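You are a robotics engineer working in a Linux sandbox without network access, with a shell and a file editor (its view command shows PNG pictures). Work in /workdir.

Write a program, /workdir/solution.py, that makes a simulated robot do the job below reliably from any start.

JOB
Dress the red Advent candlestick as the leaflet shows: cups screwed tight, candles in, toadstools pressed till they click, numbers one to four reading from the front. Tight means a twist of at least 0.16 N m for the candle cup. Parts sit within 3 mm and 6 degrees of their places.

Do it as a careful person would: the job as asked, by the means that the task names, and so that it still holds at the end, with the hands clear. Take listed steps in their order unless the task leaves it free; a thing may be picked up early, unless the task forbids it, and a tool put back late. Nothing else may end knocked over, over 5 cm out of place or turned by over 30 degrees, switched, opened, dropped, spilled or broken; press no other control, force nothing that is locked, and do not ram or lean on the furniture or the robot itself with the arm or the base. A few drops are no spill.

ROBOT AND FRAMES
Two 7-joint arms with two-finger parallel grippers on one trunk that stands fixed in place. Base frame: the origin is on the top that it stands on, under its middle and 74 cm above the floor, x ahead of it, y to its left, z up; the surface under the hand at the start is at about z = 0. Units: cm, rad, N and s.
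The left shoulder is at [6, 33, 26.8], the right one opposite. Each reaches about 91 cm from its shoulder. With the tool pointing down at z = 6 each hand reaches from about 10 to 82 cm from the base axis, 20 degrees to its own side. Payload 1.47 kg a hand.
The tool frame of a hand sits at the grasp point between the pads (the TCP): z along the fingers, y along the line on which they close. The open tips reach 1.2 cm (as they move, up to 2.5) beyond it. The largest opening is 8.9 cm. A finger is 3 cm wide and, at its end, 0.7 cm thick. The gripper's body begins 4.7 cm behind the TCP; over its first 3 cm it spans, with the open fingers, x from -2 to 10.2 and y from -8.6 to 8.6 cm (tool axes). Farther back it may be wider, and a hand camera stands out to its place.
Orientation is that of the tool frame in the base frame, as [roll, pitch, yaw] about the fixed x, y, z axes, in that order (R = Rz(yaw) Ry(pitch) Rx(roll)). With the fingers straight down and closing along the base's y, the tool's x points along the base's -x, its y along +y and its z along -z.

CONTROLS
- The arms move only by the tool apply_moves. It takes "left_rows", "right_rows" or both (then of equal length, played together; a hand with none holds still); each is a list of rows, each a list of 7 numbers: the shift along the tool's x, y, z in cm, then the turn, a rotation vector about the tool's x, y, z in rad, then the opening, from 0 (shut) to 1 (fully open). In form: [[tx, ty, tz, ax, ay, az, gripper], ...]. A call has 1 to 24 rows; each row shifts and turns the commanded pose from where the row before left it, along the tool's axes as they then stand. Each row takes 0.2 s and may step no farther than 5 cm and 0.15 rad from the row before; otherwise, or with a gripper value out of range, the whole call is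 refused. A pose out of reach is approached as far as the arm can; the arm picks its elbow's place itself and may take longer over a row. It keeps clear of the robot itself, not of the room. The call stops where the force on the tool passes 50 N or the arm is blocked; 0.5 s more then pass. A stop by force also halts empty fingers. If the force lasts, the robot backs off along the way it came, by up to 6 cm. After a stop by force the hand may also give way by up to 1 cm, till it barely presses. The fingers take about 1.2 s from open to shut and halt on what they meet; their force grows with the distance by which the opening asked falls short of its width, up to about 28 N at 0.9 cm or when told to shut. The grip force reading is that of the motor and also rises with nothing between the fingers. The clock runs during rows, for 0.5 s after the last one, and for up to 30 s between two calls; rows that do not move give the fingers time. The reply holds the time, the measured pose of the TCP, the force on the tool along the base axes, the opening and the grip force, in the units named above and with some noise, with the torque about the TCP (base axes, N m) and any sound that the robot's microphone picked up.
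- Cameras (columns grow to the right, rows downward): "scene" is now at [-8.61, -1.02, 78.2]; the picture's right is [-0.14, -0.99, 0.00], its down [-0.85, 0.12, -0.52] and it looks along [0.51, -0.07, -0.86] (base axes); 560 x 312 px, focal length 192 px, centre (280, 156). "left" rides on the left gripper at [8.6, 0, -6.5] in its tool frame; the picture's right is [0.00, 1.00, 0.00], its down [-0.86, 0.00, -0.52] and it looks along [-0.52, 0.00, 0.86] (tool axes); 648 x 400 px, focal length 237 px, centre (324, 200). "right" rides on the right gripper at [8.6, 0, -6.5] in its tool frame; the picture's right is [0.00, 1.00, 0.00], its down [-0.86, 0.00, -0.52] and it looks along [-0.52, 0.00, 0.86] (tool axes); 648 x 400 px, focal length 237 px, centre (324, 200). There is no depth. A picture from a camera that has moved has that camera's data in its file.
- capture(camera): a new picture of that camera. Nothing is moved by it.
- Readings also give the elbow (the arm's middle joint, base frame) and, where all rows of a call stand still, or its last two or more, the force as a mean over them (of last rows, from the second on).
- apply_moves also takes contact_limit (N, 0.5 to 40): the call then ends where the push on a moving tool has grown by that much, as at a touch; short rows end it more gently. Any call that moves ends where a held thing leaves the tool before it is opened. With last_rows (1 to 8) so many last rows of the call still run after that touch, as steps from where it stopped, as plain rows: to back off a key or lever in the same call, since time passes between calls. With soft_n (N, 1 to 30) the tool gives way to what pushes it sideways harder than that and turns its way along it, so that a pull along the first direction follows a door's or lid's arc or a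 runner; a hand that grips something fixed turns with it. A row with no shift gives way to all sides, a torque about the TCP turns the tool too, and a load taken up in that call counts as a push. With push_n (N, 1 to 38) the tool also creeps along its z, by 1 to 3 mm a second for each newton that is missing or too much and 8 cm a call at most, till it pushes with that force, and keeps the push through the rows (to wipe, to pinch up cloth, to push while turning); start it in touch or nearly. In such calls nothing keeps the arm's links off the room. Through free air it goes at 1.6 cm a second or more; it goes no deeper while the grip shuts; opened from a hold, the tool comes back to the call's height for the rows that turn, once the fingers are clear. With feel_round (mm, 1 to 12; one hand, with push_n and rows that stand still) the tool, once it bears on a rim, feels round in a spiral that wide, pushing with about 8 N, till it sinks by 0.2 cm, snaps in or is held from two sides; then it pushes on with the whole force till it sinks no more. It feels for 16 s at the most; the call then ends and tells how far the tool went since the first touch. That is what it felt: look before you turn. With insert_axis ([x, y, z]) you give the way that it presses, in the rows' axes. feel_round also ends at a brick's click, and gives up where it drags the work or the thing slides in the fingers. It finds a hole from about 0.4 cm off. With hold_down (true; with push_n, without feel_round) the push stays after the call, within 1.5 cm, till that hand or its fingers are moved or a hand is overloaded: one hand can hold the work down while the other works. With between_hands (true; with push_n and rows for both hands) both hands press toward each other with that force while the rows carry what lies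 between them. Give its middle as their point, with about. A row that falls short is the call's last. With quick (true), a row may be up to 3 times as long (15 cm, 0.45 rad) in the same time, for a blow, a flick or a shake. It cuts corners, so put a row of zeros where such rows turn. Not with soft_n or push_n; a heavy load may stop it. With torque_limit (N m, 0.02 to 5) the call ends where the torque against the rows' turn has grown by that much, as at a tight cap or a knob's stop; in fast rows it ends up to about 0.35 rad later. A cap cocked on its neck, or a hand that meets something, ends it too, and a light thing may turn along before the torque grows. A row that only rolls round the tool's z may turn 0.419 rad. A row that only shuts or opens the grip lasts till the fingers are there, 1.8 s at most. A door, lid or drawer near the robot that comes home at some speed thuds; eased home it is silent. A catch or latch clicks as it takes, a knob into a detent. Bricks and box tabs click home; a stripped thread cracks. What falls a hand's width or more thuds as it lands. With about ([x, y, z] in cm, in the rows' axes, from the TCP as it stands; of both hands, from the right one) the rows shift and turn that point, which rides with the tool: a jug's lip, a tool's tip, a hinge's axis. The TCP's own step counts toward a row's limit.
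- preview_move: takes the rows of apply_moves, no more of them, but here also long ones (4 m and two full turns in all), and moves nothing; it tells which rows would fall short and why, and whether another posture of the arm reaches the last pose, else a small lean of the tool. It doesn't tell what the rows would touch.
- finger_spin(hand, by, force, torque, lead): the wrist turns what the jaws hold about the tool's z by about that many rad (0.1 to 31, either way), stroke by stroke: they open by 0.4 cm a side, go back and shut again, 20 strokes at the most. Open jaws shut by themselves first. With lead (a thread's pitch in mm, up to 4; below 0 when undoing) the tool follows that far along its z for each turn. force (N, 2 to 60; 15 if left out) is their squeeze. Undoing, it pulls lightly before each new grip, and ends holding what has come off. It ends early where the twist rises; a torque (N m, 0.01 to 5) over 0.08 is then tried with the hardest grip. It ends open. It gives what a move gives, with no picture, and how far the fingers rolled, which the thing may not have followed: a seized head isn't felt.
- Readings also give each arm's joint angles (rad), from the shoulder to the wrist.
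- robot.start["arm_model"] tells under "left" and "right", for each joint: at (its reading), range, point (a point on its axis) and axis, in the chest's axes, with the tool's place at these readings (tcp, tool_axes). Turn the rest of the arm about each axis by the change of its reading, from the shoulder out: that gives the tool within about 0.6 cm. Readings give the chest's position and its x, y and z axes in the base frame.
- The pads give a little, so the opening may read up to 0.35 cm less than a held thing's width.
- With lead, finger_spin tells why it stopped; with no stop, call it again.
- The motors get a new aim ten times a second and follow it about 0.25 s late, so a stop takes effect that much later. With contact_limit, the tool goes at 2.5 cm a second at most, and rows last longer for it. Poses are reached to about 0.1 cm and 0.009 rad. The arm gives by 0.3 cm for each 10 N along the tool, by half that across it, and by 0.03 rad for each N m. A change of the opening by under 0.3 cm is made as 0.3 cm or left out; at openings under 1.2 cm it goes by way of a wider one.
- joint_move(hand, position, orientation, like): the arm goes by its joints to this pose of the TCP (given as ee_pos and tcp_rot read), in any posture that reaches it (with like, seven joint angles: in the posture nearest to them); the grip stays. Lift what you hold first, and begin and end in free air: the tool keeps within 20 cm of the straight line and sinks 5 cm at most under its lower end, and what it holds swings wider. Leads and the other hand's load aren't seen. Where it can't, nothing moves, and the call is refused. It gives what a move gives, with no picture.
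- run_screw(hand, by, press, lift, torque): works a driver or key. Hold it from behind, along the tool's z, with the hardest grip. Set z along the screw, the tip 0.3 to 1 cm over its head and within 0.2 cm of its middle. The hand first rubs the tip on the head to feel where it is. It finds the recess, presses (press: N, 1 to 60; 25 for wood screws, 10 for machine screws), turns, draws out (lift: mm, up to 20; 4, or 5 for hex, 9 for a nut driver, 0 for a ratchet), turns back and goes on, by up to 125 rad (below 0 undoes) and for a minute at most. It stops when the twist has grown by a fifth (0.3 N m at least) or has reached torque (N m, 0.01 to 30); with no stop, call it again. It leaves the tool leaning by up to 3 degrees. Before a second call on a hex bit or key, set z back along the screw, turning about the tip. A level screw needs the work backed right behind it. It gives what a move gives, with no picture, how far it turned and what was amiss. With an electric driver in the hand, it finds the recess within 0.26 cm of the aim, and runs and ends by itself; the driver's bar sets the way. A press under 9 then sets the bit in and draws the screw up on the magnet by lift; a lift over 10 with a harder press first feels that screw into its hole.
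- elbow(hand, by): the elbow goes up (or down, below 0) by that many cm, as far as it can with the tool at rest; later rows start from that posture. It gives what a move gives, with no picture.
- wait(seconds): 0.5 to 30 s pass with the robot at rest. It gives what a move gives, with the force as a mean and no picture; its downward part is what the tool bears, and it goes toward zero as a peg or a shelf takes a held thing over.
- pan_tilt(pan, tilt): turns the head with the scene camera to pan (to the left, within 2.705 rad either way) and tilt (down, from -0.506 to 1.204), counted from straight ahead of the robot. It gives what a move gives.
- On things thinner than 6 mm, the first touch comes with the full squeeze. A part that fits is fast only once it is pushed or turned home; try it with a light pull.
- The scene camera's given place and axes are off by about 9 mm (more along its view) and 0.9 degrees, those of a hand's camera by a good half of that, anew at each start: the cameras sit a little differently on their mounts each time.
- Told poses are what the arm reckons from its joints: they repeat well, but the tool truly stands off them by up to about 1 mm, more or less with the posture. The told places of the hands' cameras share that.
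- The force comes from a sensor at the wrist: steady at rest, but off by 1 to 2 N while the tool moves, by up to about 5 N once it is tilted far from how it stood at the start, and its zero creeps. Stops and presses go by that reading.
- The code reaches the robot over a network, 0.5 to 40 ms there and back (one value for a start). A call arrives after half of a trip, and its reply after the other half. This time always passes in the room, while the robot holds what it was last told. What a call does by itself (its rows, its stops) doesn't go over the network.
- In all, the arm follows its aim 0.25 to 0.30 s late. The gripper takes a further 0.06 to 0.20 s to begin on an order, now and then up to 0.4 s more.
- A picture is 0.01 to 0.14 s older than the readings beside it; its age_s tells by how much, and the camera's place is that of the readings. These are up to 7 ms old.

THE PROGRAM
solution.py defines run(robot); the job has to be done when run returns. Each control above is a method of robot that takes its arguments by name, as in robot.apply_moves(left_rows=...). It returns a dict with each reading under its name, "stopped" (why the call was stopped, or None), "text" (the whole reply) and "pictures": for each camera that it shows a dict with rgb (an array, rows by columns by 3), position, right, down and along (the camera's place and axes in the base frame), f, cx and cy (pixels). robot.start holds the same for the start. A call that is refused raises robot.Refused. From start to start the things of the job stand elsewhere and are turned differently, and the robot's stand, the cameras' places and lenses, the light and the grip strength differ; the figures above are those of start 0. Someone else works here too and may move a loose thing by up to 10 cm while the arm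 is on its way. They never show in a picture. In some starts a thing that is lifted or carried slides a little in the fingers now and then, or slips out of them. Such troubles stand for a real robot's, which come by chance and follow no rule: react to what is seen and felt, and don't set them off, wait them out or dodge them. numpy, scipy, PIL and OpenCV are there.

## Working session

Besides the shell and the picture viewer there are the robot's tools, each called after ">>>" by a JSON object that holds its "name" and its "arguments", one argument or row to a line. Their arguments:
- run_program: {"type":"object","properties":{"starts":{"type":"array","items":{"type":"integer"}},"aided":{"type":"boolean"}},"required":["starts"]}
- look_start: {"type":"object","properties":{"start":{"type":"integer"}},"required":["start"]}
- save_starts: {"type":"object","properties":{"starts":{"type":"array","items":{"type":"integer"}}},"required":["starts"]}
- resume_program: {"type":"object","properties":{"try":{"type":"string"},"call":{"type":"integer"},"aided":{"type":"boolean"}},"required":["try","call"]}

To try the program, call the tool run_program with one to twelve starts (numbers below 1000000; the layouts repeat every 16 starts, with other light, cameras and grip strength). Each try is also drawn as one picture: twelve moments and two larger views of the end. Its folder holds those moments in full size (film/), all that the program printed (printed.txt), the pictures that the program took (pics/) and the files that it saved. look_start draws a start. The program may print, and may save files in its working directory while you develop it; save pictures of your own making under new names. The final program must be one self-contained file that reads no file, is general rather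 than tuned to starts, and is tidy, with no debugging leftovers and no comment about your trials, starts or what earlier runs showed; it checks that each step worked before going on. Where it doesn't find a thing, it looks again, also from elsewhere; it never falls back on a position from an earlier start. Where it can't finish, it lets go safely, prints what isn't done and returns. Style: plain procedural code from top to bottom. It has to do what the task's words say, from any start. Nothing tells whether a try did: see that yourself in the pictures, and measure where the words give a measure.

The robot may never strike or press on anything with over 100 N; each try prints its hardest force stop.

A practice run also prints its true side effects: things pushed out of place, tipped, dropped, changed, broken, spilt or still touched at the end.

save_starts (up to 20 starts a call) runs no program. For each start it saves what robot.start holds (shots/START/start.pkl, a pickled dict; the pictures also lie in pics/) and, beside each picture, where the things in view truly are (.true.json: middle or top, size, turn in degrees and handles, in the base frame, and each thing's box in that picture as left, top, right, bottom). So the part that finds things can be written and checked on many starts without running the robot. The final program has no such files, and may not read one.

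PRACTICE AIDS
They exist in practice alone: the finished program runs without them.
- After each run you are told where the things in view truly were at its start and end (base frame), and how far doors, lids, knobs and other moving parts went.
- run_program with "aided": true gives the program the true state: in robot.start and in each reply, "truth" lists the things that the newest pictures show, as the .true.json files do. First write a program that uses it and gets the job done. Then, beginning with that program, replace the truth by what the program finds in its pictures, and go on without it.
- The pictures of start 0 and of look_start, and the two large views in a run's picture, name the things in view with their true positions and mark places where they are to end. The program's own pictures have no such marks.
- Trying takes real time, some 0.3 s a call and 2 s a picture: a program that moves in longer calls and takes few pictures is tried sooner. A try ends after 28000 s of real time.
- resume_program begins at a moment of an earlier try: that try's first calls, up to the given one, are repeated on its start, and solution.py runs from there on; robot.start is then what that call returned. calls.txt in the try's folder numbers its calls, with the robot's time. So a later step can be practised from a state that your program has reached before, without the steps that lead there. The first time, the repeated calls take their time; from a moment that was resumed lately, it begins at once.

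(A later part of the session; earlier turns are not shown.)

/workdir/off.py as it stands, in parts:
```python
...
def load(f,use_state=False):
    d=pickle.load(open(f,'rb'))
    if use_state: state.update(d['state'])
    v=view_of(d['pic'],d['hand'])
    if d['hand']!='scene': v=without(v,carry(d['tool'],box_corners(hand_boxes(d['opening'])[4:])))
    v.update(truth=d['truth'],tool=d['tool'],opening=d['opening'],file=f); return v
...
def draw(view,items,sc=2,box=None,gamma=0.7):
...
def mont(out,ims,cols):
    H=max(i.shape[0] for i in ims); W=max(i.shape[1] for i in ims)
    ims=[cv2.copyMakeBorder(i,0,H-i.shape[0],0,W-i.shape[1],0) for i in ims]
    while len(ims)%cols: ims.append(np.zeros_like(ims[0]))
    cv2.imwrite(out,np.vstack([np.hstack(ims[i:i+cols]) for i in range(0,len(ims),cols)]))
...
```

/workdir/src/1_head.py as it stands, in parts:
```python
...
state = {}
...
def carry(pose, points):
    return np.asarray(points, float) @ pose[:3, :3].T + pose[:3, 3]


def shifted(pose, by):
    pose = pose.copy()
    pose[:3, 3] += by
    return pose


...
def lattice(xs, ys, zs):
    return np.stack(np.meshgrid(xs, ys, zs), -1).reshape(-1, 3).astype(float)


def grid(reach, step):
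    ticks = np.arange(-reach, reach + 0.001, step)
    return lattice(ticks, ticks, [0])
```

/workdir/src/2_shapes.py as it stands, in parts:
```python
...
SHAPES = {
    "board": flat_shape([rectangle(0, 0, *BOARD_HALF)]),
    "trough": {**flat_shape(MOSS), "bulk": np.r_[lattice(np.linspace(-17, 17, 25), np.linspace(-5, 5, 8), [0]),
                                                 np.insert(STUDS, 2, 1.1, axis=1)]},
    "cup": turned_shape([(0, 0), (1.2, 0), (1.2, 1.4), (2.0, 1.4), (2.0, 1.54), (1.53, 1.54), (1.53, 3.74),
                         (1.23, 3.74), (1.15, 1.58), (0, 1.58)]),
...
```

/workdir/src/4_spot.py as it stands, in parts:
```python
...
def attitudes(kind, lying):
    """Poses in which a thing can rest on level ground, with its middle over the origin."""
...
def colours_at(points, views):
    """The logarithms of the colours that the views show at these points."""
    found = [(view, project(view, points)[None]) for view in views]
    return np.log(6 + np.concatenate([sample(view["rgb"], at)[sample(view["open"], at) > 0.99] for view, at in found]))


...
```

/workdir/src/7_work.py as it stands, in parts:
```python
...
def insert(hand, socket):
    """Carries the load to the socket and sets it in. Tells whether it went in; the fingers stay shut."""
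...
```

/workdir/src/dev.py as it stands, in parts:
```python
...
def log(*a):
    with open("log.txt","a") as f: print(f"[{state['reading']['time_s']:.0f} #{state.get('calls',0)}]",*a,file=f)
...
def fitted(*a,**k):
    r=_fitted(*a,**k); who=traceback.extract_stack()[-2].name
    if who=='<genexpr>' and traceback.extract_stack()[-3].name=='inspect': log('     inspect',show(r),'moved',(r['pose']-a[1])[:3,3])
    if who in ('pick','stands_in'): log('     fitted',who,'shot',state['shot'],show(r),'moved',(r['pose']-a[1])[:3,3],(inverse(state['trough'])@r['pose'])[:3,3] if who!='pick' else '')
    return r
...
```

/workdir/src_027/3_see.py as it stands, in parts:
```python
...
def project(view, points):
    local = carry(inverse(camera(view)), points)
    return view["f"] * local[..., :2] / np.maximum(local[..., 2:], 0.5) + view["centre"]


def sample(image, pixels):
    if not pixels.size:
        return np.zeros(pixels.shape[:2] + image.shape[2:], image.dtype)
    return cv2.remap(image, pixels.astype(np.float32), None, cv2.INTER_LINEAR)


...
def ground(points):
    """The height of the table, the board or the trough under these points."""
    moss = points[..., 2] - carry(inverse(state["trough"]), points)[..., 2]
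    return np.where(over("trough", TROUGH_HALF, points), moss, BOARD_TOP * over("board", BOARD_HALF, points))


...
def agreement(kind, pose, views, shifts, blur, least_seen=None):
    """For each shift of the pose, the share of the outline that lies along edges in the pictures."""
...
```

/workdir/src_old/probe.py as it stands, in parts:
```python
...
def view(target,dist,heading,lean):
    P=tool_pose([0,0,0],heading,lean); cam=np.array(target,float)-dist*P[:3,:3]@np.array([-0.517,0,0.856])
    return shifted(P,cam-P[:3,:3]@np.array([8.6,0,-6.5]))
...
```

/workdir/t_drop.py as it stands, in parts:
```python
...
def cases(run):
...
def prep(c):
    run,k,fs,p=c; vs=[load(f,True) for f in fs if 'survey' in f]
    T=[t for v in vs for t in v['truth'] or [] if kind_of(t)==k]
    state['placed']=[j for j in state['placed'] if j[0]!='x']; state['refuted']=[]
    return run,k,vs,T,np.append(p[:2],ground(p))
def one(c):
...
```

```bash
cd /workdir && cat src/dev.py src/x_drop.py src/x_a.py t_drop.py off.py ed.py dl.sh; ls runs | tail -40
```

```text
import time, pickle, sys, traceback
np.set_printoptions(precision=2, suppress=True, linewidth=220)
def log(*a):
    with open("log.txt","a") as f: print(f"[{state['reading']['time_s']:.0f} #{state.get('calls',0)}]",*a,file=f)
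def extra(d):
    return ' / '.join(l for l in d['text'].split('\n') if not l.startswith(('chest','head pan','left_','right_','time_s','stops so far')) and 'joints allow' not in l).replace('the force on the tool changed by as much as was asked','CONTACT').split('; the commanded pose')[0]
def slim(v):
    if isinstance(v,list): return [slim(x) for x in v]
    if isinstance(v,dict): return {a:slim(b) for a,b in v.items() if a!='views'}
    return v
_order=order
def order(name,**k):
    d=_order(name,**k); state['calls']=state.get('calls',0)+1
    if name=='capture':
        h=k['camera']; n=state['shots']=state.get('shots',0)+1; who=[f.name for f in traceback.extract_stack()[:-1] if f.name not in('look','look_from','<listcomp>','look_around','wrapped')][-1]
        pickle.dump({'pic':d['pictures'][h],'hand':h,'tool':tool(h) if h!='scene' else None,'opening':reading(h,'opening') if h!='scene' else None,'truth':d.get('truth'),'state':{a:slim(state.get(a)) for a in ('mount','board','trough','loose','load','placed','holders')}},open(f'{n:03d}_{who}_{h}.pkl','wb'))
        state['shot']=n
    elif name=='preview_move':
        if 'fall short' in d['text']: log('      preview',list(k)[0][0],d['text'][:200].replace('\n',' '))
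    elif name not in ('wait','pan_tilt'):
        h=k.get('hand') or ('left' if 'left_rows' in k else 'right'); o={a:b for a,b in k.items() if 'rows' not in a and a not in('hand','position','orientation','like','insert_axis')}
        F=np.array(reading(h,'contact_force'))
        if name=='joint_move' and not extra(d): pass
        elif (extra(d) and not ('CONTACT' in extra(d) and 'heard' not in extra(d) and 'lower' in [f.name for f in traceback.extract_stack()])) or name!='apply_moves' or 'push_n' in o or np.linalg.norm(F)>(14 if 'press' in [f.name for f in traceback.extract_stack()] else 6): log('      ',name[:6],h[0],o,np.array(reading(h,'ee_pos')),'F',F,np.degrees(tool_angles(tool(h))).round(1),'op',reading(h,'opening'),'q7',reading(h,'joint angles')[6],extra(d)[:230])
    if d.get('truth'): state['truth']=d['truth']
    return d
def true_near(p):
    T=[t for t in state.get('truth') or [] if 'trough' not in t['name']]
    if not T: return ''
    t=min(T,key=lambda t:np.linalg.norm(p-t['centre'])); return f"T:{t['name'][-10:]} d={t['centre']-p} tilt={t['tilt']} yaw={t['yaw']}"
def centre_of(kind,pose): return carry(pose,UP*{'cup':1.87,'toadstool':2.52,'candle':5.97}.get(kind,3.05))
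def tilt_of(pose): return round(float(np.degrees(np.arccos(min(1,pose[2,2])))),1)
def wrap(name,before=None,after=None):
    f=globals()[name]
    def wrapped(*a,**k):
        if before: log(name,*before(*a,**k))
        r=f(*a,**k)
        if after: log('  ',name,'->',*after(r,*a,**k))
        return r
    globals()[name]=wrapped
def show(p): return f"{p['kind']} m={p['match']:.2f} {p['pose'][:3,3]} tilt={tilt_of(p['pose'])} "+true_near(centre_of(p['kind'],p['pose']))
wrap('fit_part',lambda k,s:('=====',k,s))
wrap('find_trough',None,lambda r,h:(h,state['trough'][:3,3],np.degrees([bearing(state['trough'][:3,0]),*state['trough'][2,:2]]),state['mount'][h][:3,3]))
wrap('find_parts',None,lambda r,*a:('missing',missing(),' '.join(f"{p['kind'][-3:]}{'' if upright(p['pose']) else 'L'}{p['match']:.2f}" for p in state['loose'])))
wrap('approach',None,lambda r,p,s:(r[0],r[1] and (r[1]['index'],r[1]['direct'],round(float(r[1]['score']),2),round(float(r[1]['width']),2)),p['pose'][:3,3]))
wrap('level_cameras',None,lambda r:(state['trough'][:3,3],))
wrap('pick',None,lambda r,h,p,s:(r,h,'op',reading(h,'opening'),'angles',np.degrees(tool_angles(tool(h))).round(),state['load'] and state['load']['pose'][:3,3]))
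wrap('track_trough',None,lambda r,v,s,*h:(r,'shot',state['shot'],socket_pose(s,0)[:3,3],np.degrees([bearing(state['trough'][:3,0]),*state['trough'][2,:2]])))
wrap('track_load',None,lambda r,h,v:(state['load']['pose'][:3,3],show({'kind':state['load']['kind'],'pose':tool(h)@state['load']['pose'],'match':match(state['load']['kind'],tool(h)@state['load']['pose'],[v])})))
wrap('lower',None,lambda r,h,s,*f:('%.2f'%r,'off',(inverse(s)@tool(h)@state['load']['pose'])[:2,3],'F',reading(h,'contact_force'),np.degrees(tool_angles(tool(h))).round()))
wrap('steady_trough',lambda:(footing(),state['trough'][:3,3],state['board'][:3,3]),lambda r:(footing(),state['trough'][:3,3],[(t['centre'],t['tilt'],t['yaw']) for t in state.get('truth') or [] if 'trough' in t['name']]))
for n in ('stand_in_block','insert','sits','screw_tight','press_home','put_down','feel_for'): wrap(n,None,lambda r,*a:(r,))
_fitted=fitted
def fitted(*a,**k):
    r=_fitted(*a,**k); who=traceback.extract_stack()[-2].name
    if who=='<genexpr>' and traceback.extract_stack()[-3].name=='inspect': log('     inspect',show(r),'moved',(r['pose']-a[1])[:3,3])
    if who in ('pick','stands_in'): log('     fitted',who,'shot',state['shot'],show(r),'moved',(r['pose']-a[1])[:3,3],(inverse(state['trough'])@r['pose'])[:3,3] if who!='pick' else '')
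    return r
_run=run
def run(robot):
    try: _run(robot)
    except Exception: log(traceback.format_exc()); raise
    log('END',[(t['name'],t['centre'],t['tilt']) for t in state.get('truth') or []][:0])

def drop_test(kinds):
    global JOBS, follow, screw_tight, inspect, steady_trough, fit_part
    ALL=list(JOBS); _follow=follow; dropped=set(); _fit=fit_part
    def fit_part(kind,socket):
        if not kind.startswith(kinds): return
        state['job']=(kind,socket)
        try: _fit(kind,socket)
        except RuntimeError as e:
            log('FAILED',e); print('FAILED',kind,e)
            if state['load']: put_down(state['load']['hand'],[state['load']['origin']])
            state['loose']=[p for p in state['loose'] if p['kind']!=kind or upright(p['pose'])]
            JOBS.remove((kind,socket)); JOBS.insert(0,('x',0)); state['placed'].append(('x',0))
    _pp=placed_parts
    globals()['placed_parts']=lambda:[{"kind": kind, "pose": socket_pose(socket, PARTS[kind]["home"])} for kind, socket in state["placed"] if kind!='x']
    def follow(hand,poses,opening=None,**o):
        st=[f.name for f in traceback.extract_stack()]
        if st[-3:-1]==['insert','go'] and state['job'] not in dropped and holding(hand) and (state['job'][0] in DROP or state['job'][0][:6] in DROP):
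            dropped.add(state['job']); rng=np.random.default_rng(int(abs(poses[-1][0,3])*1e5)%99991)
            k=int(rng.uniform(0.15,0.75)*len(poses))+1
            _follow(hand,poses[:k-1] or poses[:1]); r=_follow(hand,poses[k-1:k+2],state['load']['width']+1.6)
            set_fingers(hand,0); order('wait',seconds=2); log('DROPPED at',tool(hand)[:3,3]); return {'stopped':'x'}
        return _follow(hand,poses,opening,**o)
    screw_tight=lambda h,s: True
    inspect=lambda: state['placed'].extend([('x',0)]*(len(JOBS)-len(state['placed'])))
    steady_trough=lambda: None
DROP=("number",)
drop_test(("number",))
exec(open('/workdir/off.py').read())
import re
from multiprocessing import Pool
def cases(run):
    fs=sorted(glob.glob(f'/workdir/runs/{run}/*.pkl')); names=[f.split('/')[-1] for f in fs]; out=[]
    kinds=[]; shot=0; k=None; pend=False
    for l in open(f'/workdir/runs/{run}/log.txt'):
        if '=====' in l: k=l.split('===== ')[1].split(' (')[0]
        m=re.search(r'shot (\d+)',l)
        if m: shot=int(m[1])
        if 'DROPPED' in l or 'left the tool' in l:
            p=np.array(re.findall(r'\[([-\d. ]+)\]',l)[-1 if 'DROPPED' in l else 0].split(),float)
            out.append((run,k,fs[shot:shot+4],p))
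    return out
def prep(c):
    run,k,fs,p=c; vs=[load(f,True) for f in fs if 'survey' in f]
    T=[t for v in vs for t in v['truth'] or [] if kind_of(t)==k]
    state['placed']=[j for j in state['placed'] if j[0]!='x']; state['refuted']=[]
    return run,k,vs,T,np.append(p[:2],ground(p))
def one(c):
    run,k,vs,T,centre=prep(c)
    if len(vs)<2: return f'{run} {k} no views'
    t0=time.time(); found=sorted(sightings(k,True,vs,centre),key=lambda p:-p['match']); o=f"{run} {k} T={(T[0]['centre'],T[0]['tilt']) if T else None} {time.time()-t0:.0f}s"
    sec=np.argwhere(cv2.erode(SHAPES[k]['section'],np.ones((13,13))))[::40,::-1]; core=np.insert((sec-[120,20])/40,1,0,axis=1)
    board=carry(state["board"], lattice(range(-15, 16, 2), range(-41, 42, 2), [0])); grey=np.median(colours_at(board,vs),axis=0)
    shown=0
    for p in found:
        if any(clash(p,q) for q in state['loose']+placed_parts()): continue
        c=carry(p['pose'],[0,0,3.05]); ok=bool(T) and np.linalg.norm(c-T[0]['centre'])<0.9
        if shown>=2 and not ok or shown>=4: continue
        shown+=1
        sh=agreement(k,p['pose'],vs,np.outer([-1.3,0,1.3],p['pose'][:3,2]),0.5)
        col=colours_at(carry(p['pose'],core),vs)-grey
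        if not len(col): continue
        o+=f"\n   {'TRUE ' if ok else '     '} tilt={np.degrees(np.arccos(p['pose'][2,2])):.0f} n={abs(p['pose'][2,1]):.1f} m={p['match']:.2f} d={sh[1]-(sh[0]+sh[2])/2:.2f} br={np.percentile(col.mean(1),[25,50])} tint={np.median(-np.diff(col),axis=0)}"
    return o
if __name__=='__main__':
    C=[c for r in sys.argv[1:] for c in cases(r)]
    with Pool(8) as P: print('\n'.join(P.map(one,C)))
import glob,pickle,time,sys,os
for f in sorted(glob.glob('/workdir/src/[1-9]_*.py')): exec(open(f).read())
np.set_printoptions(precision=2,suppress=True,linewidth=200)
def load(f,use_state=False):
    d=pickle.load(open(f,'rb'))
    if use_state: state.update(d['state'])
    v=view_of(d['pic'],d['hand'])
    if d['hand']!='scene': v=without(v,carry(d['tool'],box_corners(hand_boxes(d['opening'])[4:])))
    v.update(truth=d['truth'],tool=d['tool'],opening=d['opening'],file=f); return v
def loads(run,pat,use_state=True): return [load(f,use_state) for f in sorted(glob.glob(f'/workdir/runs/{run}/*{pat}*.pkl'))]
def reset(): state['mount']={k:np.eye(4) for k in ('left','right','scene')}
def kind_of(t): return {'candle cup':'cup','advent candle':'candle','wooden toadstool':'toadstool'}.get(t['name'],t['name'].replace(' sign',''))
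def true_pose(t): return frame(t['centre'],[0,0,np.radians(t['yaw'])])@frame([0,0,-t['size'][2]/2])
def draw(view,items,sc=2,box=None,gamma=0.7):
    im=(255*(view['rgb']/255)**gamma).astype(np.uint8)[...,::-1].copy(); im[view['open']<.5]//=2; im[view['open']<.5]+=np.uint8([60,0,0])
    im=cv2.resize(im,None,fx=sc,fy=sc,interpolation=cv2.INTER_CUBIC)
    for it in items:
        p,_=outline(it[0],it[1],view)
        for q in project(view,p): cv2.circle(im,tuple(np.int32(np.round(((q+.5)*sc-.5)))),0 if sc<4 else 1,(255,255,0),-1)
    if box is not None:
        c=project(view,box[0]); im=cv2.getRectSubPix(im,(box[1]*sc,box[1]*sc),tuple(map(float,c*sc)))
    return np.ascontiguousarray(im[::-1,::-1]) if view['camera']!='scene' else im
def mont(out,ims,cols):
    H=max(i.shape[0] for i in ims); W=max(i.shape[1] for i in ims)
    ims=[cv2.copyMakeBorder(i,0,H-i.shape[0],0,W-i.shape[1],0) for i in ims]
    while len(ims)%cols: ims.append(np.zeros_like(ims[0]))
    cv2.imwrite(out,np.vstack([np.hstack(ims[i:i+cols]) for i in range(0,len(ims),cols)]))
reset()
def sub(f,a,b):
    f='/workdir/src/'+{1:'1_head',2:'2_shapes',3:'3_see',4:'4_spot',5:'5_move',6:'6_look',7:'7_work',0:'dev'}[f]+'.py'
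    s=open(f).read(); assert s.count(a)==1,(f,a,s.count(a)); open(f,'w').write(s.replace(a,b))
def fn(f,name,text):
    import re
    f='/workdir/src/'+{1:'1_head',2:'2_shapes',3:'3_see',4:'4_spot',5:'5_move',6:'6_look',7:'7_work',0:'dev'}[f]+'.py'
    s=open(f).read(); m=re.search(r'^def '+name+r'\(.*?(?=\n\n\n\S|\Z)',s,re.S|re.M); assert m,name
    end=m.end(); text=text.strip('\n')
    if not text: end+=3
    open(f,'w').write(s[:m.start()]+text+('\n' if m.end()==len(s) else '')+s[end:])
#!/bin/sh
# compact log of drop tests
for d in "$@"; do echo "== $d"; python - $d <<'P'
import sys,re
out=[]
for l in open(f'/workdir/runs/{sys.argv[1]}/log.txt'):
    n=re.search(r'#(\d+)',l); n=n.group(1) if n else ''
    if '=====' in l: out.append('\n'+l.split('===== ')[1].split(' (')[0]+':')
    elif 'DROPPED' in l: out.append(f'DROP#{n}')
    elif 'FAILED' in l: out.append('FAILED')
    elif 'find_parts' in l and out:
        m=re.search(r"missing \[(.*?)\]",l).group(1); out.append('miss' if m else 'found'+''.join(re.findall(r'L(0\.\d+)',l)[-1:]))
    elif 'approach ->' in l:
        m=re.search(r'-> (\w+) (?:\((\d+), (\w+), ([-\d.]+))?',l); out.append(f"{m[1][0]}{m[2]}({m[4]})" if m[2] else 'NOAPPROACH')
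    elif 'fitted pick' in l and not out[-1].startswith('t'):
        m=re.search(r'tilt=(\d+) yaw',l); out.append('t'+(m[1] if m else '?'))
    elif re.search(r'(pick|stand_in_block|insert|sits|press_home|put_down|feel_for) ->',l):
        m=re.search(r'(\w+) -> (\w+)',l)
        if m[2]!='True' or m[1] in('stand_in_block','sits','feel_for'): out.append(m[1][:5]+{'True':'+','False':f'-#{n}','None':''}[m[2]])
    elif 'Error' in l or 'blocked' in l or 'passed 50' in l: out.append(l.strip()[-60:])
print(re.sub(r'(miss ){3,}',lambda m:f'miss*{len(m[0])//5} ',' '.join(out)).strip())
P
done
021_start34
021_start45
021_start48
021_start49
021_start52
021_start54
021_start55
021_start56
021_start58
021_start62
022_start52
023_start52
024_start100
024_start101
024_start102
024_start103
024_start104
024_start105
024_start106
024_start107
024_start96
024_start97
024_start98
024_start99
025_start2
025_start3
025_start37
025_start5
026_start37
026_start5
027_start101
027_start104
027_start21
027_start37
027_start53
027_start97
028_start0
028_start10
028_start6
028_start7
```

```bash
cd /workdir && nproc && cat > t_d2.py <<'E'
exec(open('/workdir/t_drop.py').read().split("def one(c)")[0])
C=[c for r in sys.argv[1:] for c in cases(r)]
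ims=[]
for c in C:
    run,k,vs,T,centre=prep(c)
    if not T or len(vs)<2: print(run,k,'no truth',len(vs)); continue
    print(run,k,T[0]['centre'],T[0]['tilt'],T[0]['yaw'],'drop at',centre, {a:b for a,b in T[0].items() if a not in ('centre','tilt','yaw','name')} if not ims else '')
    for v in (vs+vs)[:4]:
        im=draw(v,[],2,(np.array(T[0]['centre']),100)); ims.append(im)
mont('/workdir/v/a.png',ims,8)
E
python t_d2.py 028_start0 028_start10 028_start6 028_start7 027_start37 027_start97
```

```text
2
028_start0 number one [35.9, -32.6, 4.0] 0 -132.0 drop at [ 37.98 -28.58   0.94] {'size': [3.0, 0.6, 6.1], 'foot_top_z': [0.9, 7.0]}
028_start0 number two [30.7, -21.8, 4.0] 0 -153.0 drop at [ 32.72 -18.85   0.94] 
028_start0 number three [28.9, -20.6, 4.0] 1 29.0 drop at [ 29.54 -17.14   0.94] 
028_start0 number four [35.5, -21.9, 2.4] 89 -79.0 drop at [ 29.63 -16.95   0.94] 
028_start10 number one [31.2, -30.6, 4.2] 0 -91.0 drop at [ 32.73 -22.18   0.94] 
028_start10 number two [30.1, 2.9, 5.0] 102 -163.0 drop at [33.55  9.87  4.12] 
028_start10 number three [25.5, -13.8, 2.3] 95 83.0 drop at [26.02 -8.9   0.94] 
028_start10 number four [25.4, -16.4, 1.7] 82 -99.0 drop at [ 25.6  -10.37   0.94] 
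028_start6 number one [29.2, -14.9, 2.2] 99 93.0 drop at [28.03 -8.93  0.94] 
028_start6 number two [24.1, -8.8, 2.3] 95 94.0 drop at [25.66 -2.59  0.94] 
028_start6 number three [27.0, -12.2, 4.0] 0 -81.0 drop at [28.58 -3.21  4.1 ] 
028_start6 number four [31.2, -17.5, 4.0] 0 -84.0 drop at [31.86 -7.29  4.09] 
028_start7 number one [25.4, -14.6, 4.0] 0 -60.0 drop at [23.32 -9.35  0.94] 
028_start7 number two [22.5, -6.3, 2.3] 95 126.0 drop at [25.94 -6.29  0.94] 
028_start7 number three [30.9, -16.5, 1.2] 90 -90.0 drop at [ 30.62 -12.82   0.94] 
028_start7 number four [36.0, -18.9, 1.2] 90 -91.0 drop at [ 34.25 -16.48   0.94] 
027_start37 number three [18.2, -18.4, 1.2] 90 -151.0 drop at [ 22.59 -17.17   0.94] 
027_start97 number two [28.8, -21.0, 2.3] 95 101.0 drop at [ 28.04 -14.01   0.94] 
```

View /workdir/v/a.png

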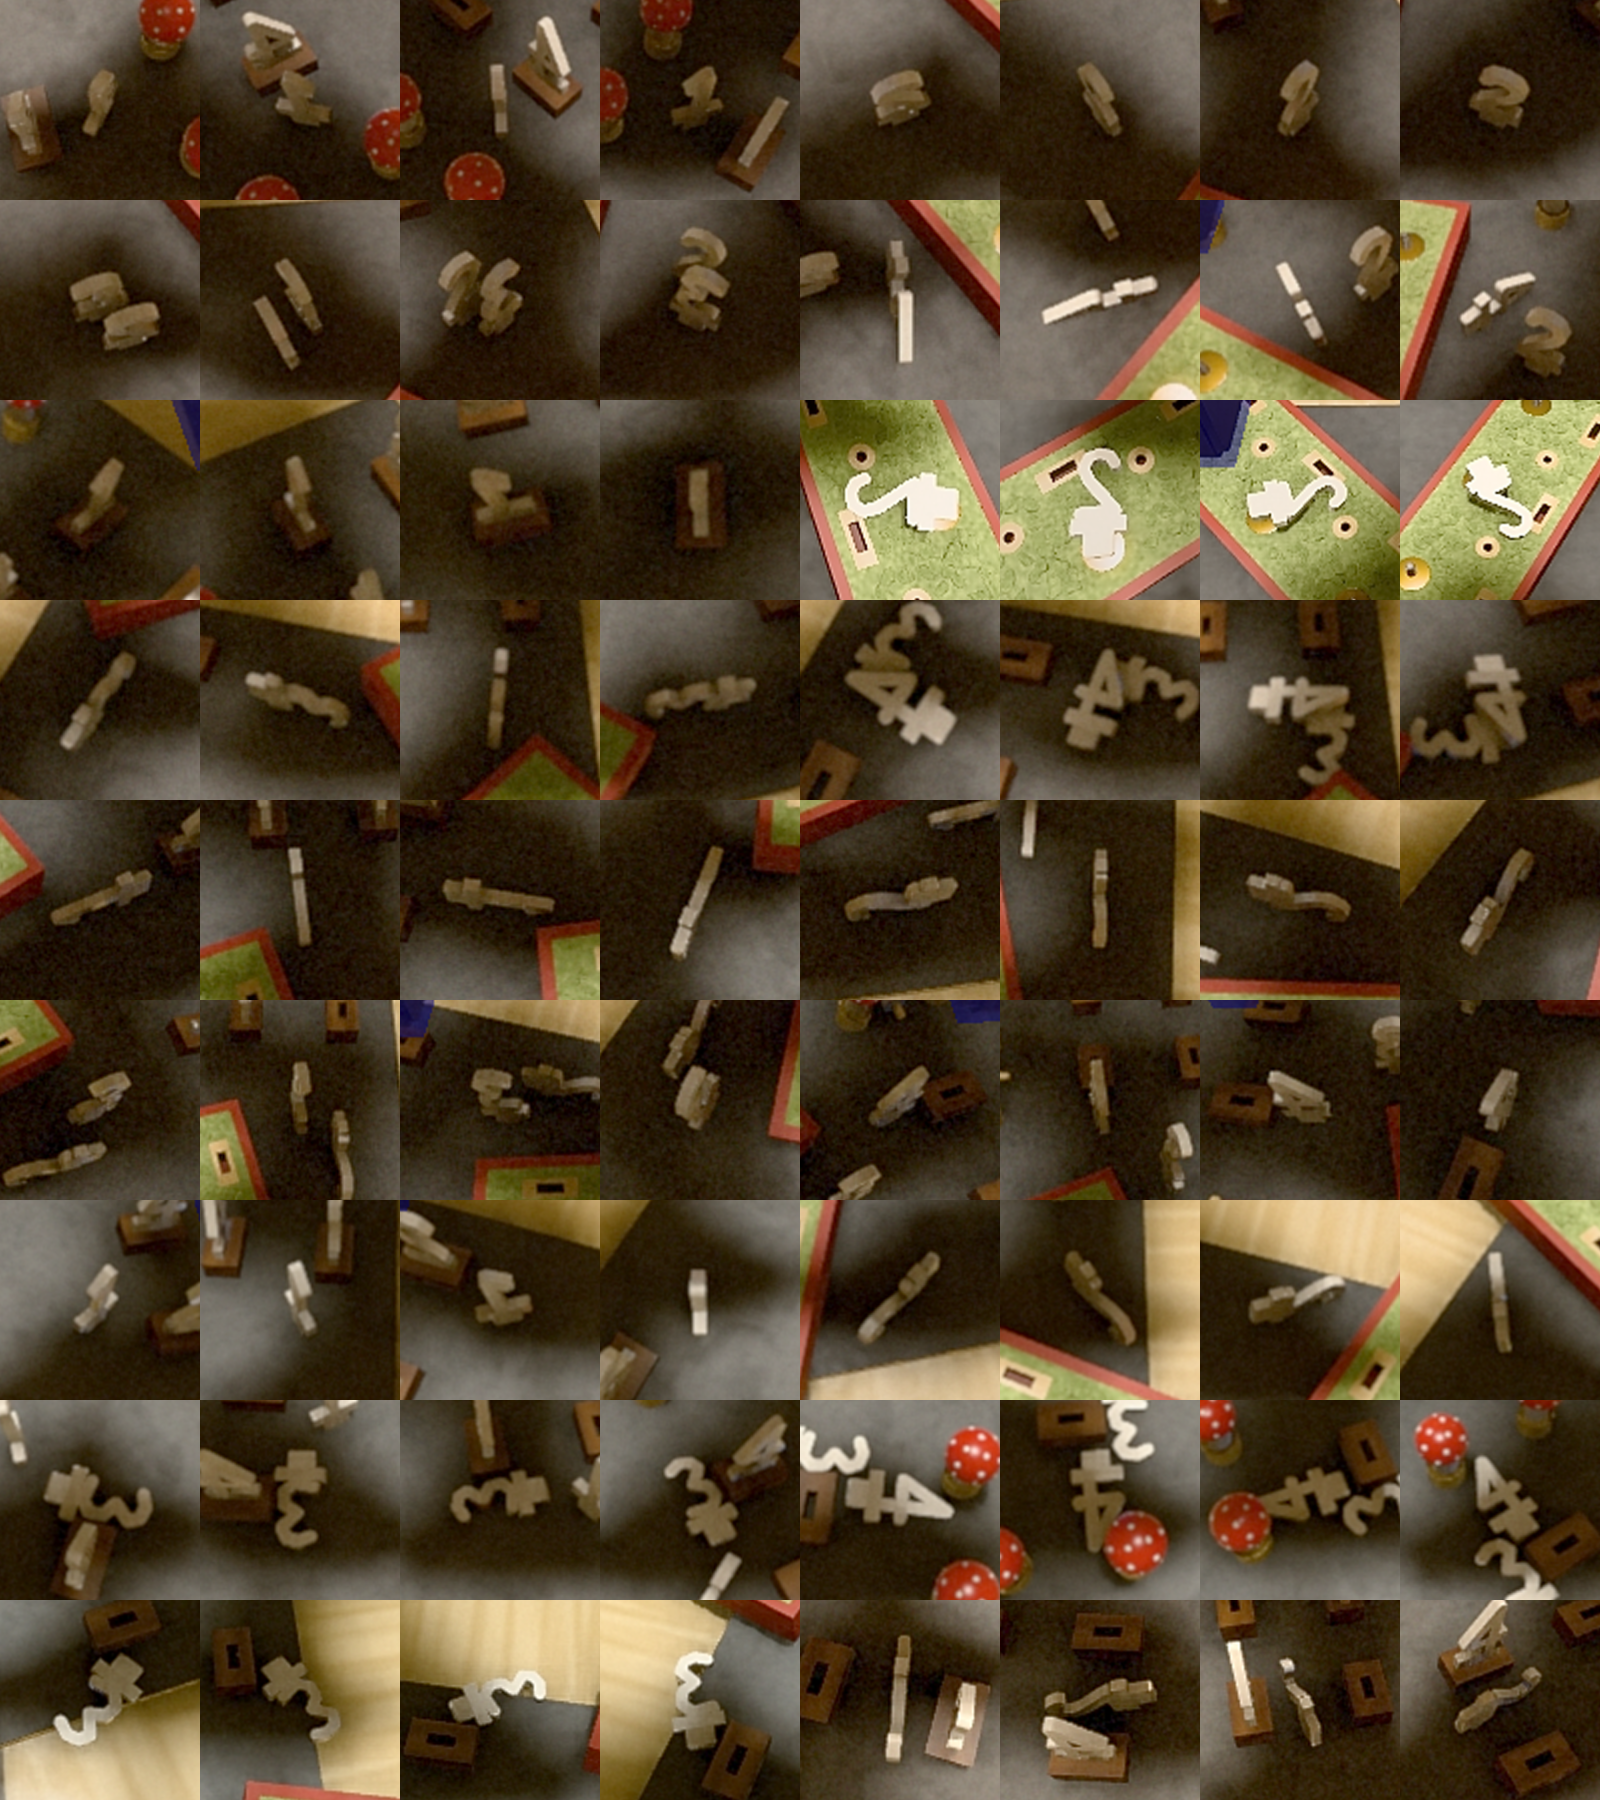

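```bash
cd /workdir && cat > t_d3.py <<'E'
exec(open('/workdir/t_drop.py').read().split("def one(c)")[0])
C=[c for r in sys.argv[1:] for c in cases(r)]
ims=[]
for c in [C[i] for i in (0,5,9,13,16,17)]:
    run,k,vs,T,centre=prep(c)
    v=vs[1]
    blue=np.log(cv2.GaussianBlur(v['rgb'].min(2),(0,0),1)+6)
    th=cv2.morphologyEx(blue,cv2.MORPH_TOPHAT,np.ones((23,23)))
    im=draw(v,[],1); ims.append(im)
    m=np.zeros_like(im); t=th[::-1,::-1]
    m[t>0.25]=(120,0,0); m[t>0.35]=(0,160,0); m[t>0.5]=(255,255,255); ims.append(m)
mont('/workdir/v/a.png',ims,4)
E
python t_d3.py 028_start0 028_start10 028_start6 028_start7 027_start37 027_start97
```

```text
(no output)
```

View /workdir/v/a.png

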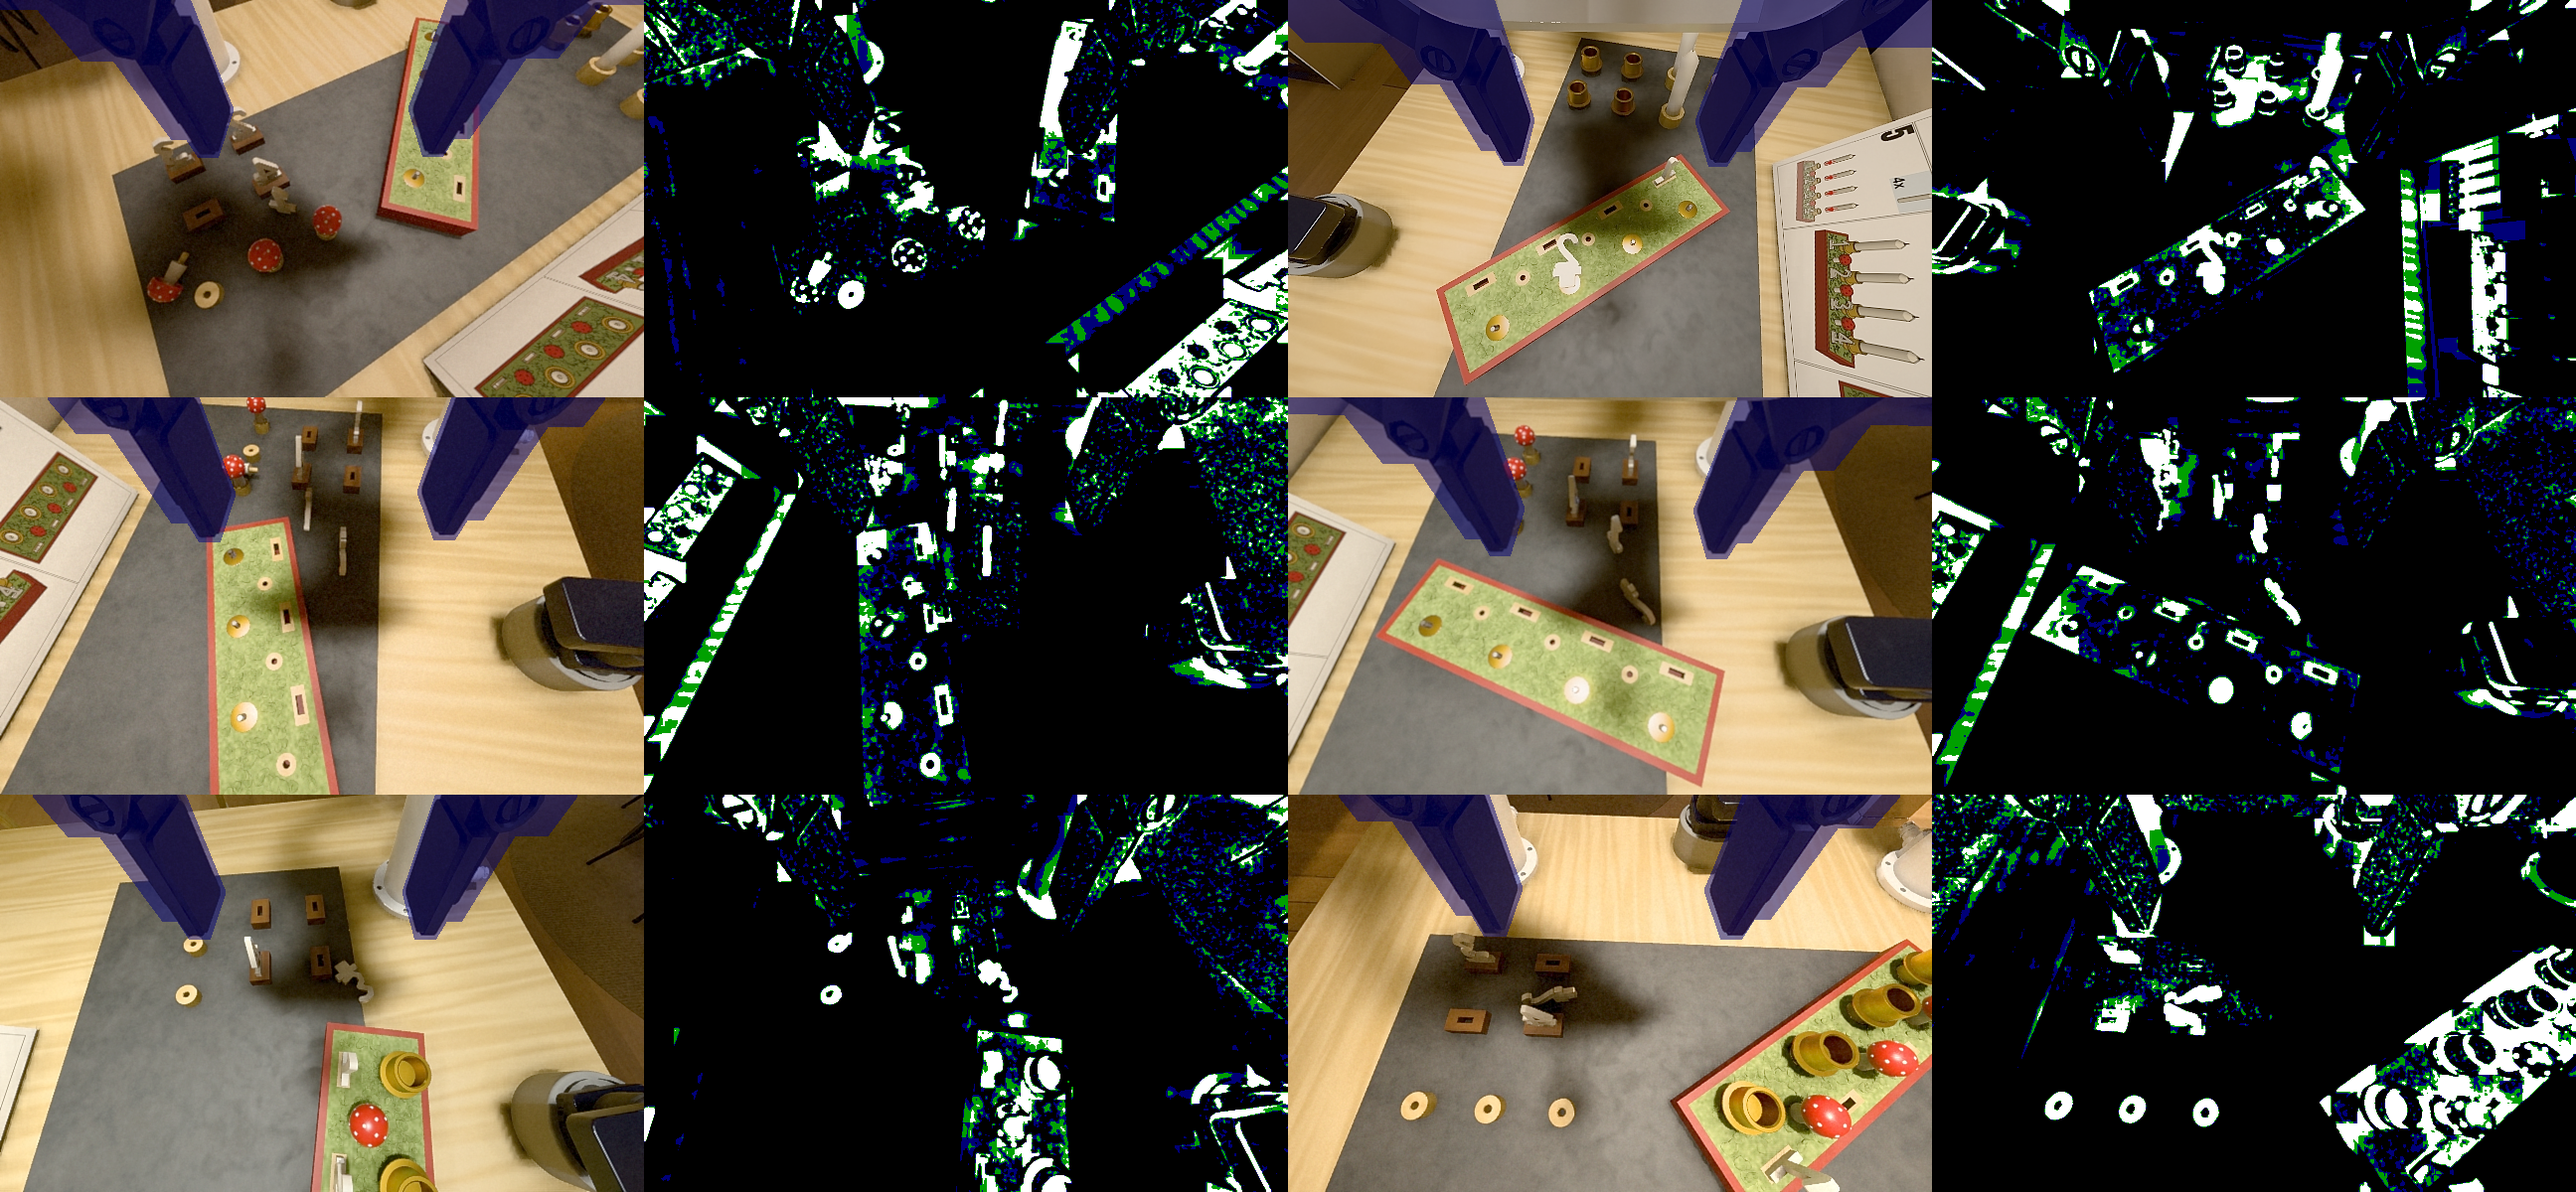

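```bash
cd /workdir && cat > t_d4.py <<'E'
exec(open('/workdir/t_drop.py').read().split("def one(c)")[0])
def one(c):
    run,k,vs,T,centre=prep(c)
    c0=np.array(T[0]['centre']); spots=c0+grid(1.2,0.4); spots[:,2]=ground(c0)
    poses=list(attitudes(k,True)); sc=np.array([agreement(k,p,vs,spots,1.5) for p in poses])
    out=[]
    for w in np.argsort(-sc.max(1))[:3]:
        out.append(fitted(k,shifted(poses[w],spots[sc[w].argmax()]),vs)); out[-1]['coarse']=sc[w].max()
    p=max(out,key=lambda p:p['match'])
    sec=np.argwhere(cv2.erode(SHAPES[k]['section'],np.ones((13,13))))[::40,::-1]; core=np.insert((sec-[120,20])/40,1,0,axis=1)
    board=carry(state["board"], lattice(range(-15, 16, 2), range(-41, 42, 2), [0])); grey=np.median(colours_at(board,vs),axis=0)
    col=colours_at(carry(p['pose'],core),vs)-grey; t=-np.diff(col)
    return (run,k,p['pose']), f"{run[4:]} {k[7:]} T{T[0]['tilt']} tilt={np.degrees(np.arccos(p['pose'][2,2])):.0f} n={abs(p['pose'][2,1]):.1f} err={np.linalg.norm(carry(p['pose'],[0,0,3.05])-c0):.2f} m={[round(float(q['match']),2) for q in out]} coarse={p['coarse']:.2f} br={np.percentile(col.mean(1),[10,90])} rg={np.percentile(t[:,0],[10,90])} gb={np.percentile(t[:,1],[10,90])} grey={np.exp(grey).round()}"
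if __name__=='__main__':
    C=[c for r in sys.argv[1:] for c in cases(r)]
    with Pool(2) as P: R=P.map(one,C)
    print('\n'.join(r[1] for r in R)); pickle.dump({r[0][:2]:r[0][2] for r in R},open('/workdir/v/true_signs.pkl','wb'))
E
time python t_d4.py 028_start0 028_start10 028_start6 028_start7 027_start37 027_start97
```

```text
start0 one T0 tilt=0 n=0.0 err=0.08 m=[0.43, 0.43, 0.25] coarse=0.22 br=[-1.19 -0.03] rg=[0.1  0.29] gb=[0.24 0.93] grey=[88. 77. 65.]
start0 two T0 tilt=0 n=0.0 err=0.11 m=[0.48, 0.46, 0.36] coarse=0.33 br=[-1.01 -0.05] rg=[0.12 0.28] gb=[0.3  0.98] grey=[88. 77. 64.]
start0 three T1 tilt=0 n=0.0 err=0.08 m=[0.42, 0.26, 0.37] coarse=0.27 br=[-1.16 -0.11] rg=[0.11 0.27] gb=[0.36 1.  ] grey=[89. 76. 64.]
start0 four T89 tilt=89 n=0.0 err=0.11 m=[0.51, 0.36, 0.23] coarse=0.28 br=[-0.62  1.03] rg=[-0.05  0.16] gb=[-0.03  0.43] grey=[89. 76. 64.]
start10 one T0 tilt=0 n=0.0 err=0.04 m=[0.51, 0.51, 0.48] coarse=0.35 br=[-1.17 -0.21] rg=[0.14 0.28] gb=[0.43 1.04] grey=[90. 79. 68.]
start10 two T102 tilt=100 n=1.0 err=0.06 m=[0.45, 0.28, 0.26] coarse=0.18 br=[1.04 1.17] rg=[-0.07 -0.04] gb=[-0.14 -0.1 ] grey=[88. 79. 64.]
start10 three T95 tilt=96 n=0.0 err=0.10 m=[0.25, 0.44, 0.41] coarse=0.18 br=[-0.74  0.19] rg=[0.05 0.22] gb=[0.09 0.74] grey=[88. 78. 66.]
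start10 four T82 tilt=83 n=1.0 err=0.05 m=[0.57, 0.56, 0.15] coarse=0.22 br=[-0.21  0.63] rg=[0.01 0.14] gb=[0.02 0.39] grey=[90. 80. 67.]
start6 one T99 tilt=99 n=0.0 err=0.06 m=[0.63, 0.52, 0.41] coarse=0.37 br=[-0.65  0.59] rg=[0.   0.23] gb=[0.02 0.7 ] grey=[82. 72. 60.]
start6 two T95 tilt=96 n=0.0 err=0.04 m=[0.5, 0.38, 0.27] coarse=0.26 br=[-0.9   0.28] rg=[0.03 0.28] gb=[0.07 0.9 ] grey=[85. 74. 60.]
start6 three T0 tilt=0 n=0.0 err=0.07 m=[0.4, 0.4, 0.25] coarse=0.24 br=[-1.26  0.02] rg=[0.09 0.33] gb=[0.16 0.97] grey=[79. 70. 55.]
start6 four T0 tilt=0 n=0.0 err=0.09 m=[0.4, 0.4, 0.25] coarse=0.23 br=[-0.86  0.18] rg=[0.07 0.24] gb=[0.11 0.89] grey=[80. 71. 58.]
start7 one T0 tilt=0 n=0.0 err=0.08 m=[0.58, 0.58, 0.58] coarse=0.38 br=[-0.53  0.57] rg=[0.02 0.19] gb=[0.03 0.54] grey=[94. 87. 76.]
start7 two T95 tilt=97 n=0.0 err=0.08 m=[0.47, 0.24, 0.28] coarse=0.20 br=[-1.08  0.24] rg=[0.06 0.3 ] gb=[0.08 1.13] grey=[88. 81. 69.]
start7 three T90 tilt=90 n=1.0 err=0.10 m=[0.47, 0.15, 0.14] coarse=0.19 br=[-0.47 -0.1 ] rg=[0.14 0.22] gb=[0.28 0.55] grey=[93. 87. 76.]
start7 four T90 tilt=90 n=1.0 err=0.16 m=[0.55, 0.2, 0.17] coarse=0.21 br=[-0.58  0.53] rg=[0.02 0.24] gb=[0.05 0.7 ] grey=[94. 87. 76.]
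start37 three T90 tilt=90 n=1.0 err=0.11 m=[0.44, 0.15, 0.15] coarse=0.21 br=[-0.43  0.85] rg=[0.   0.18] gb=[-0.01  0.49] grey=[94. 90. 79.]
start97 two T95 tilt=94 n=0.0 err=0.04 m=[0.51, 0.3, 0.33] coarse=0.28 br=[-0.93  0.2 ] rg=[0.02 0.22] gb=[0.08 0.72] grey=[111.  96.  79.]
real	0m4.809s
user	0m7.988s
sys	0m0.566s
```

```bash
cd /workdir && cat > t_d5.py <<'E'
exec(open('/workdir/t_drop.py').read().split("def one(c)")[0])
TRUE=pickle.load(open('/workdir/v/true_signs.pkl','rb'))
def pale_mask(view,ch):
    light=np.log(cv2.GaussianBlur(view['rgb'],(0,0),0.8)+6)
    board=carry(state["board"], lattice(range(-15, 16, 2), range(-41, 42, 2), [0]))
    g=colours_at(board,[view]); red=light[...,0]-light[...,1]-np.median(g[:,0]-g[:,1])
    th=cv2.morphologyEx(light[...,ch] if ch<3 else light[...,1:].mean(2),cv2.MORPH_TOPHAT,np.ones((21,21)))
    return np.float32((th>0.3)&(abs(red-0.13)<0.26))*view['open']
def core_of(k):
    sec=np.argwhere(cv2.erode(SHAPES[k]['section'],np.ones((17,17))))[:,::-1]; sec=sec[np.unique(sec//24,axis=0,return_index=True)[1]]
    return np.insert((sec-[120,20])/40,1,0,axis=1)
def paleness(core,pose,views,shifts):
    px=[project(v,carry(pose,core)+shifts[:,None]) for v in views]
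    return sum(sample(v['pale'],p).mean(1) for v,p in zip(views,px))/np.maximum(sum(sample(v['open'],p).mean(1) for v,p in zip(views,px)),0.55*len(views))
if __name__=='__main__':
  C=[c for r in sys.argv[1:] for c in cases(r)]; ims=[]
  for i,c in enumerate(C):
    run,k,vs,T,centre=prep(c); o=[]
    for ch in (1,2,3):
        for v in vs: v['pale']=pale_mask(v,ch)
        o.append(paleness(core_of(k),TRUE[run,k],vs,np.zeros((1,3)))[0]); o.append(np.mean([v['pale'].mean() for v in vs]))
    print(run,k,len(core_of(k)),np.array(o))
    if i in (0,5,9,13,16,17):
        for ch in (1,2): ims.append(np.dstack([np.uint8(255*pale_mask(vs[1],ch)[::-1,::-1])]*3))
  mont('/workdir/v/a.png',ims,4)
E
time python t_d5.py 028_start0 028_start10 028_start6 028_start7 027_start37 027_start97
```

```text
028_start0 number one 21 [1.   0.06 0.91 0.09 0.97 0.08]
028_start0 number two 28 [0.94 0.07 0.86 0.11 0.93 0.09]
028_start0 number three 27 [0.98 0.06 0.95 0.1  0.97 0.08]
028_start0 number four 33 [0.9  0.07 0.89 0.11 0.89 0.09]
028_start10 number one 21 [0.96 0.05 0.96 0.08 0.96 0.06]
028_start10 number two 28 [0.99 0.09 1.   0.12 1.   0.1 ]
028_start10 number three 27 [0.99 0.05 1.   0.09 1.   0.07]
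028_start10 number four 33 [1.   0.06 1.   0.1  1.   0.07]
028_start6 number one 21 [1.   0.06 1.   0.11 1.   0.08]
028_start6 number two 28 [0.98 0.06 0.96 0.11 0.98 0.08]
028_start6 number three 27 [0.98 0.07 0.94 0.12 0.98 0.09]
028_start6 number four 33 [1.   0.08 1.   0.13 1.   0.1 ]
028_start7 number one 21 [0.96 0.05 0.94 0.08 0.95 0.06]
028_start7 number two 28 [0.98 0.05 0.91 0.09 0.96 0.07]
028_start7 number three 27 [1.   0.06 1.   0.09 1.   0.07]
028_start7 number four 33 [0.98 0.05 0.98 0.08 0.98 0.07]
027_start37 number three 27 [0.92 0.06 1.   0.09 1.   0.07]
027_start97 number two 28 [0.97 0.07 0.97 0.11 0.97 0.09]
real	0m3.077s
user	0m3.079s
sys	0m0.184s
```

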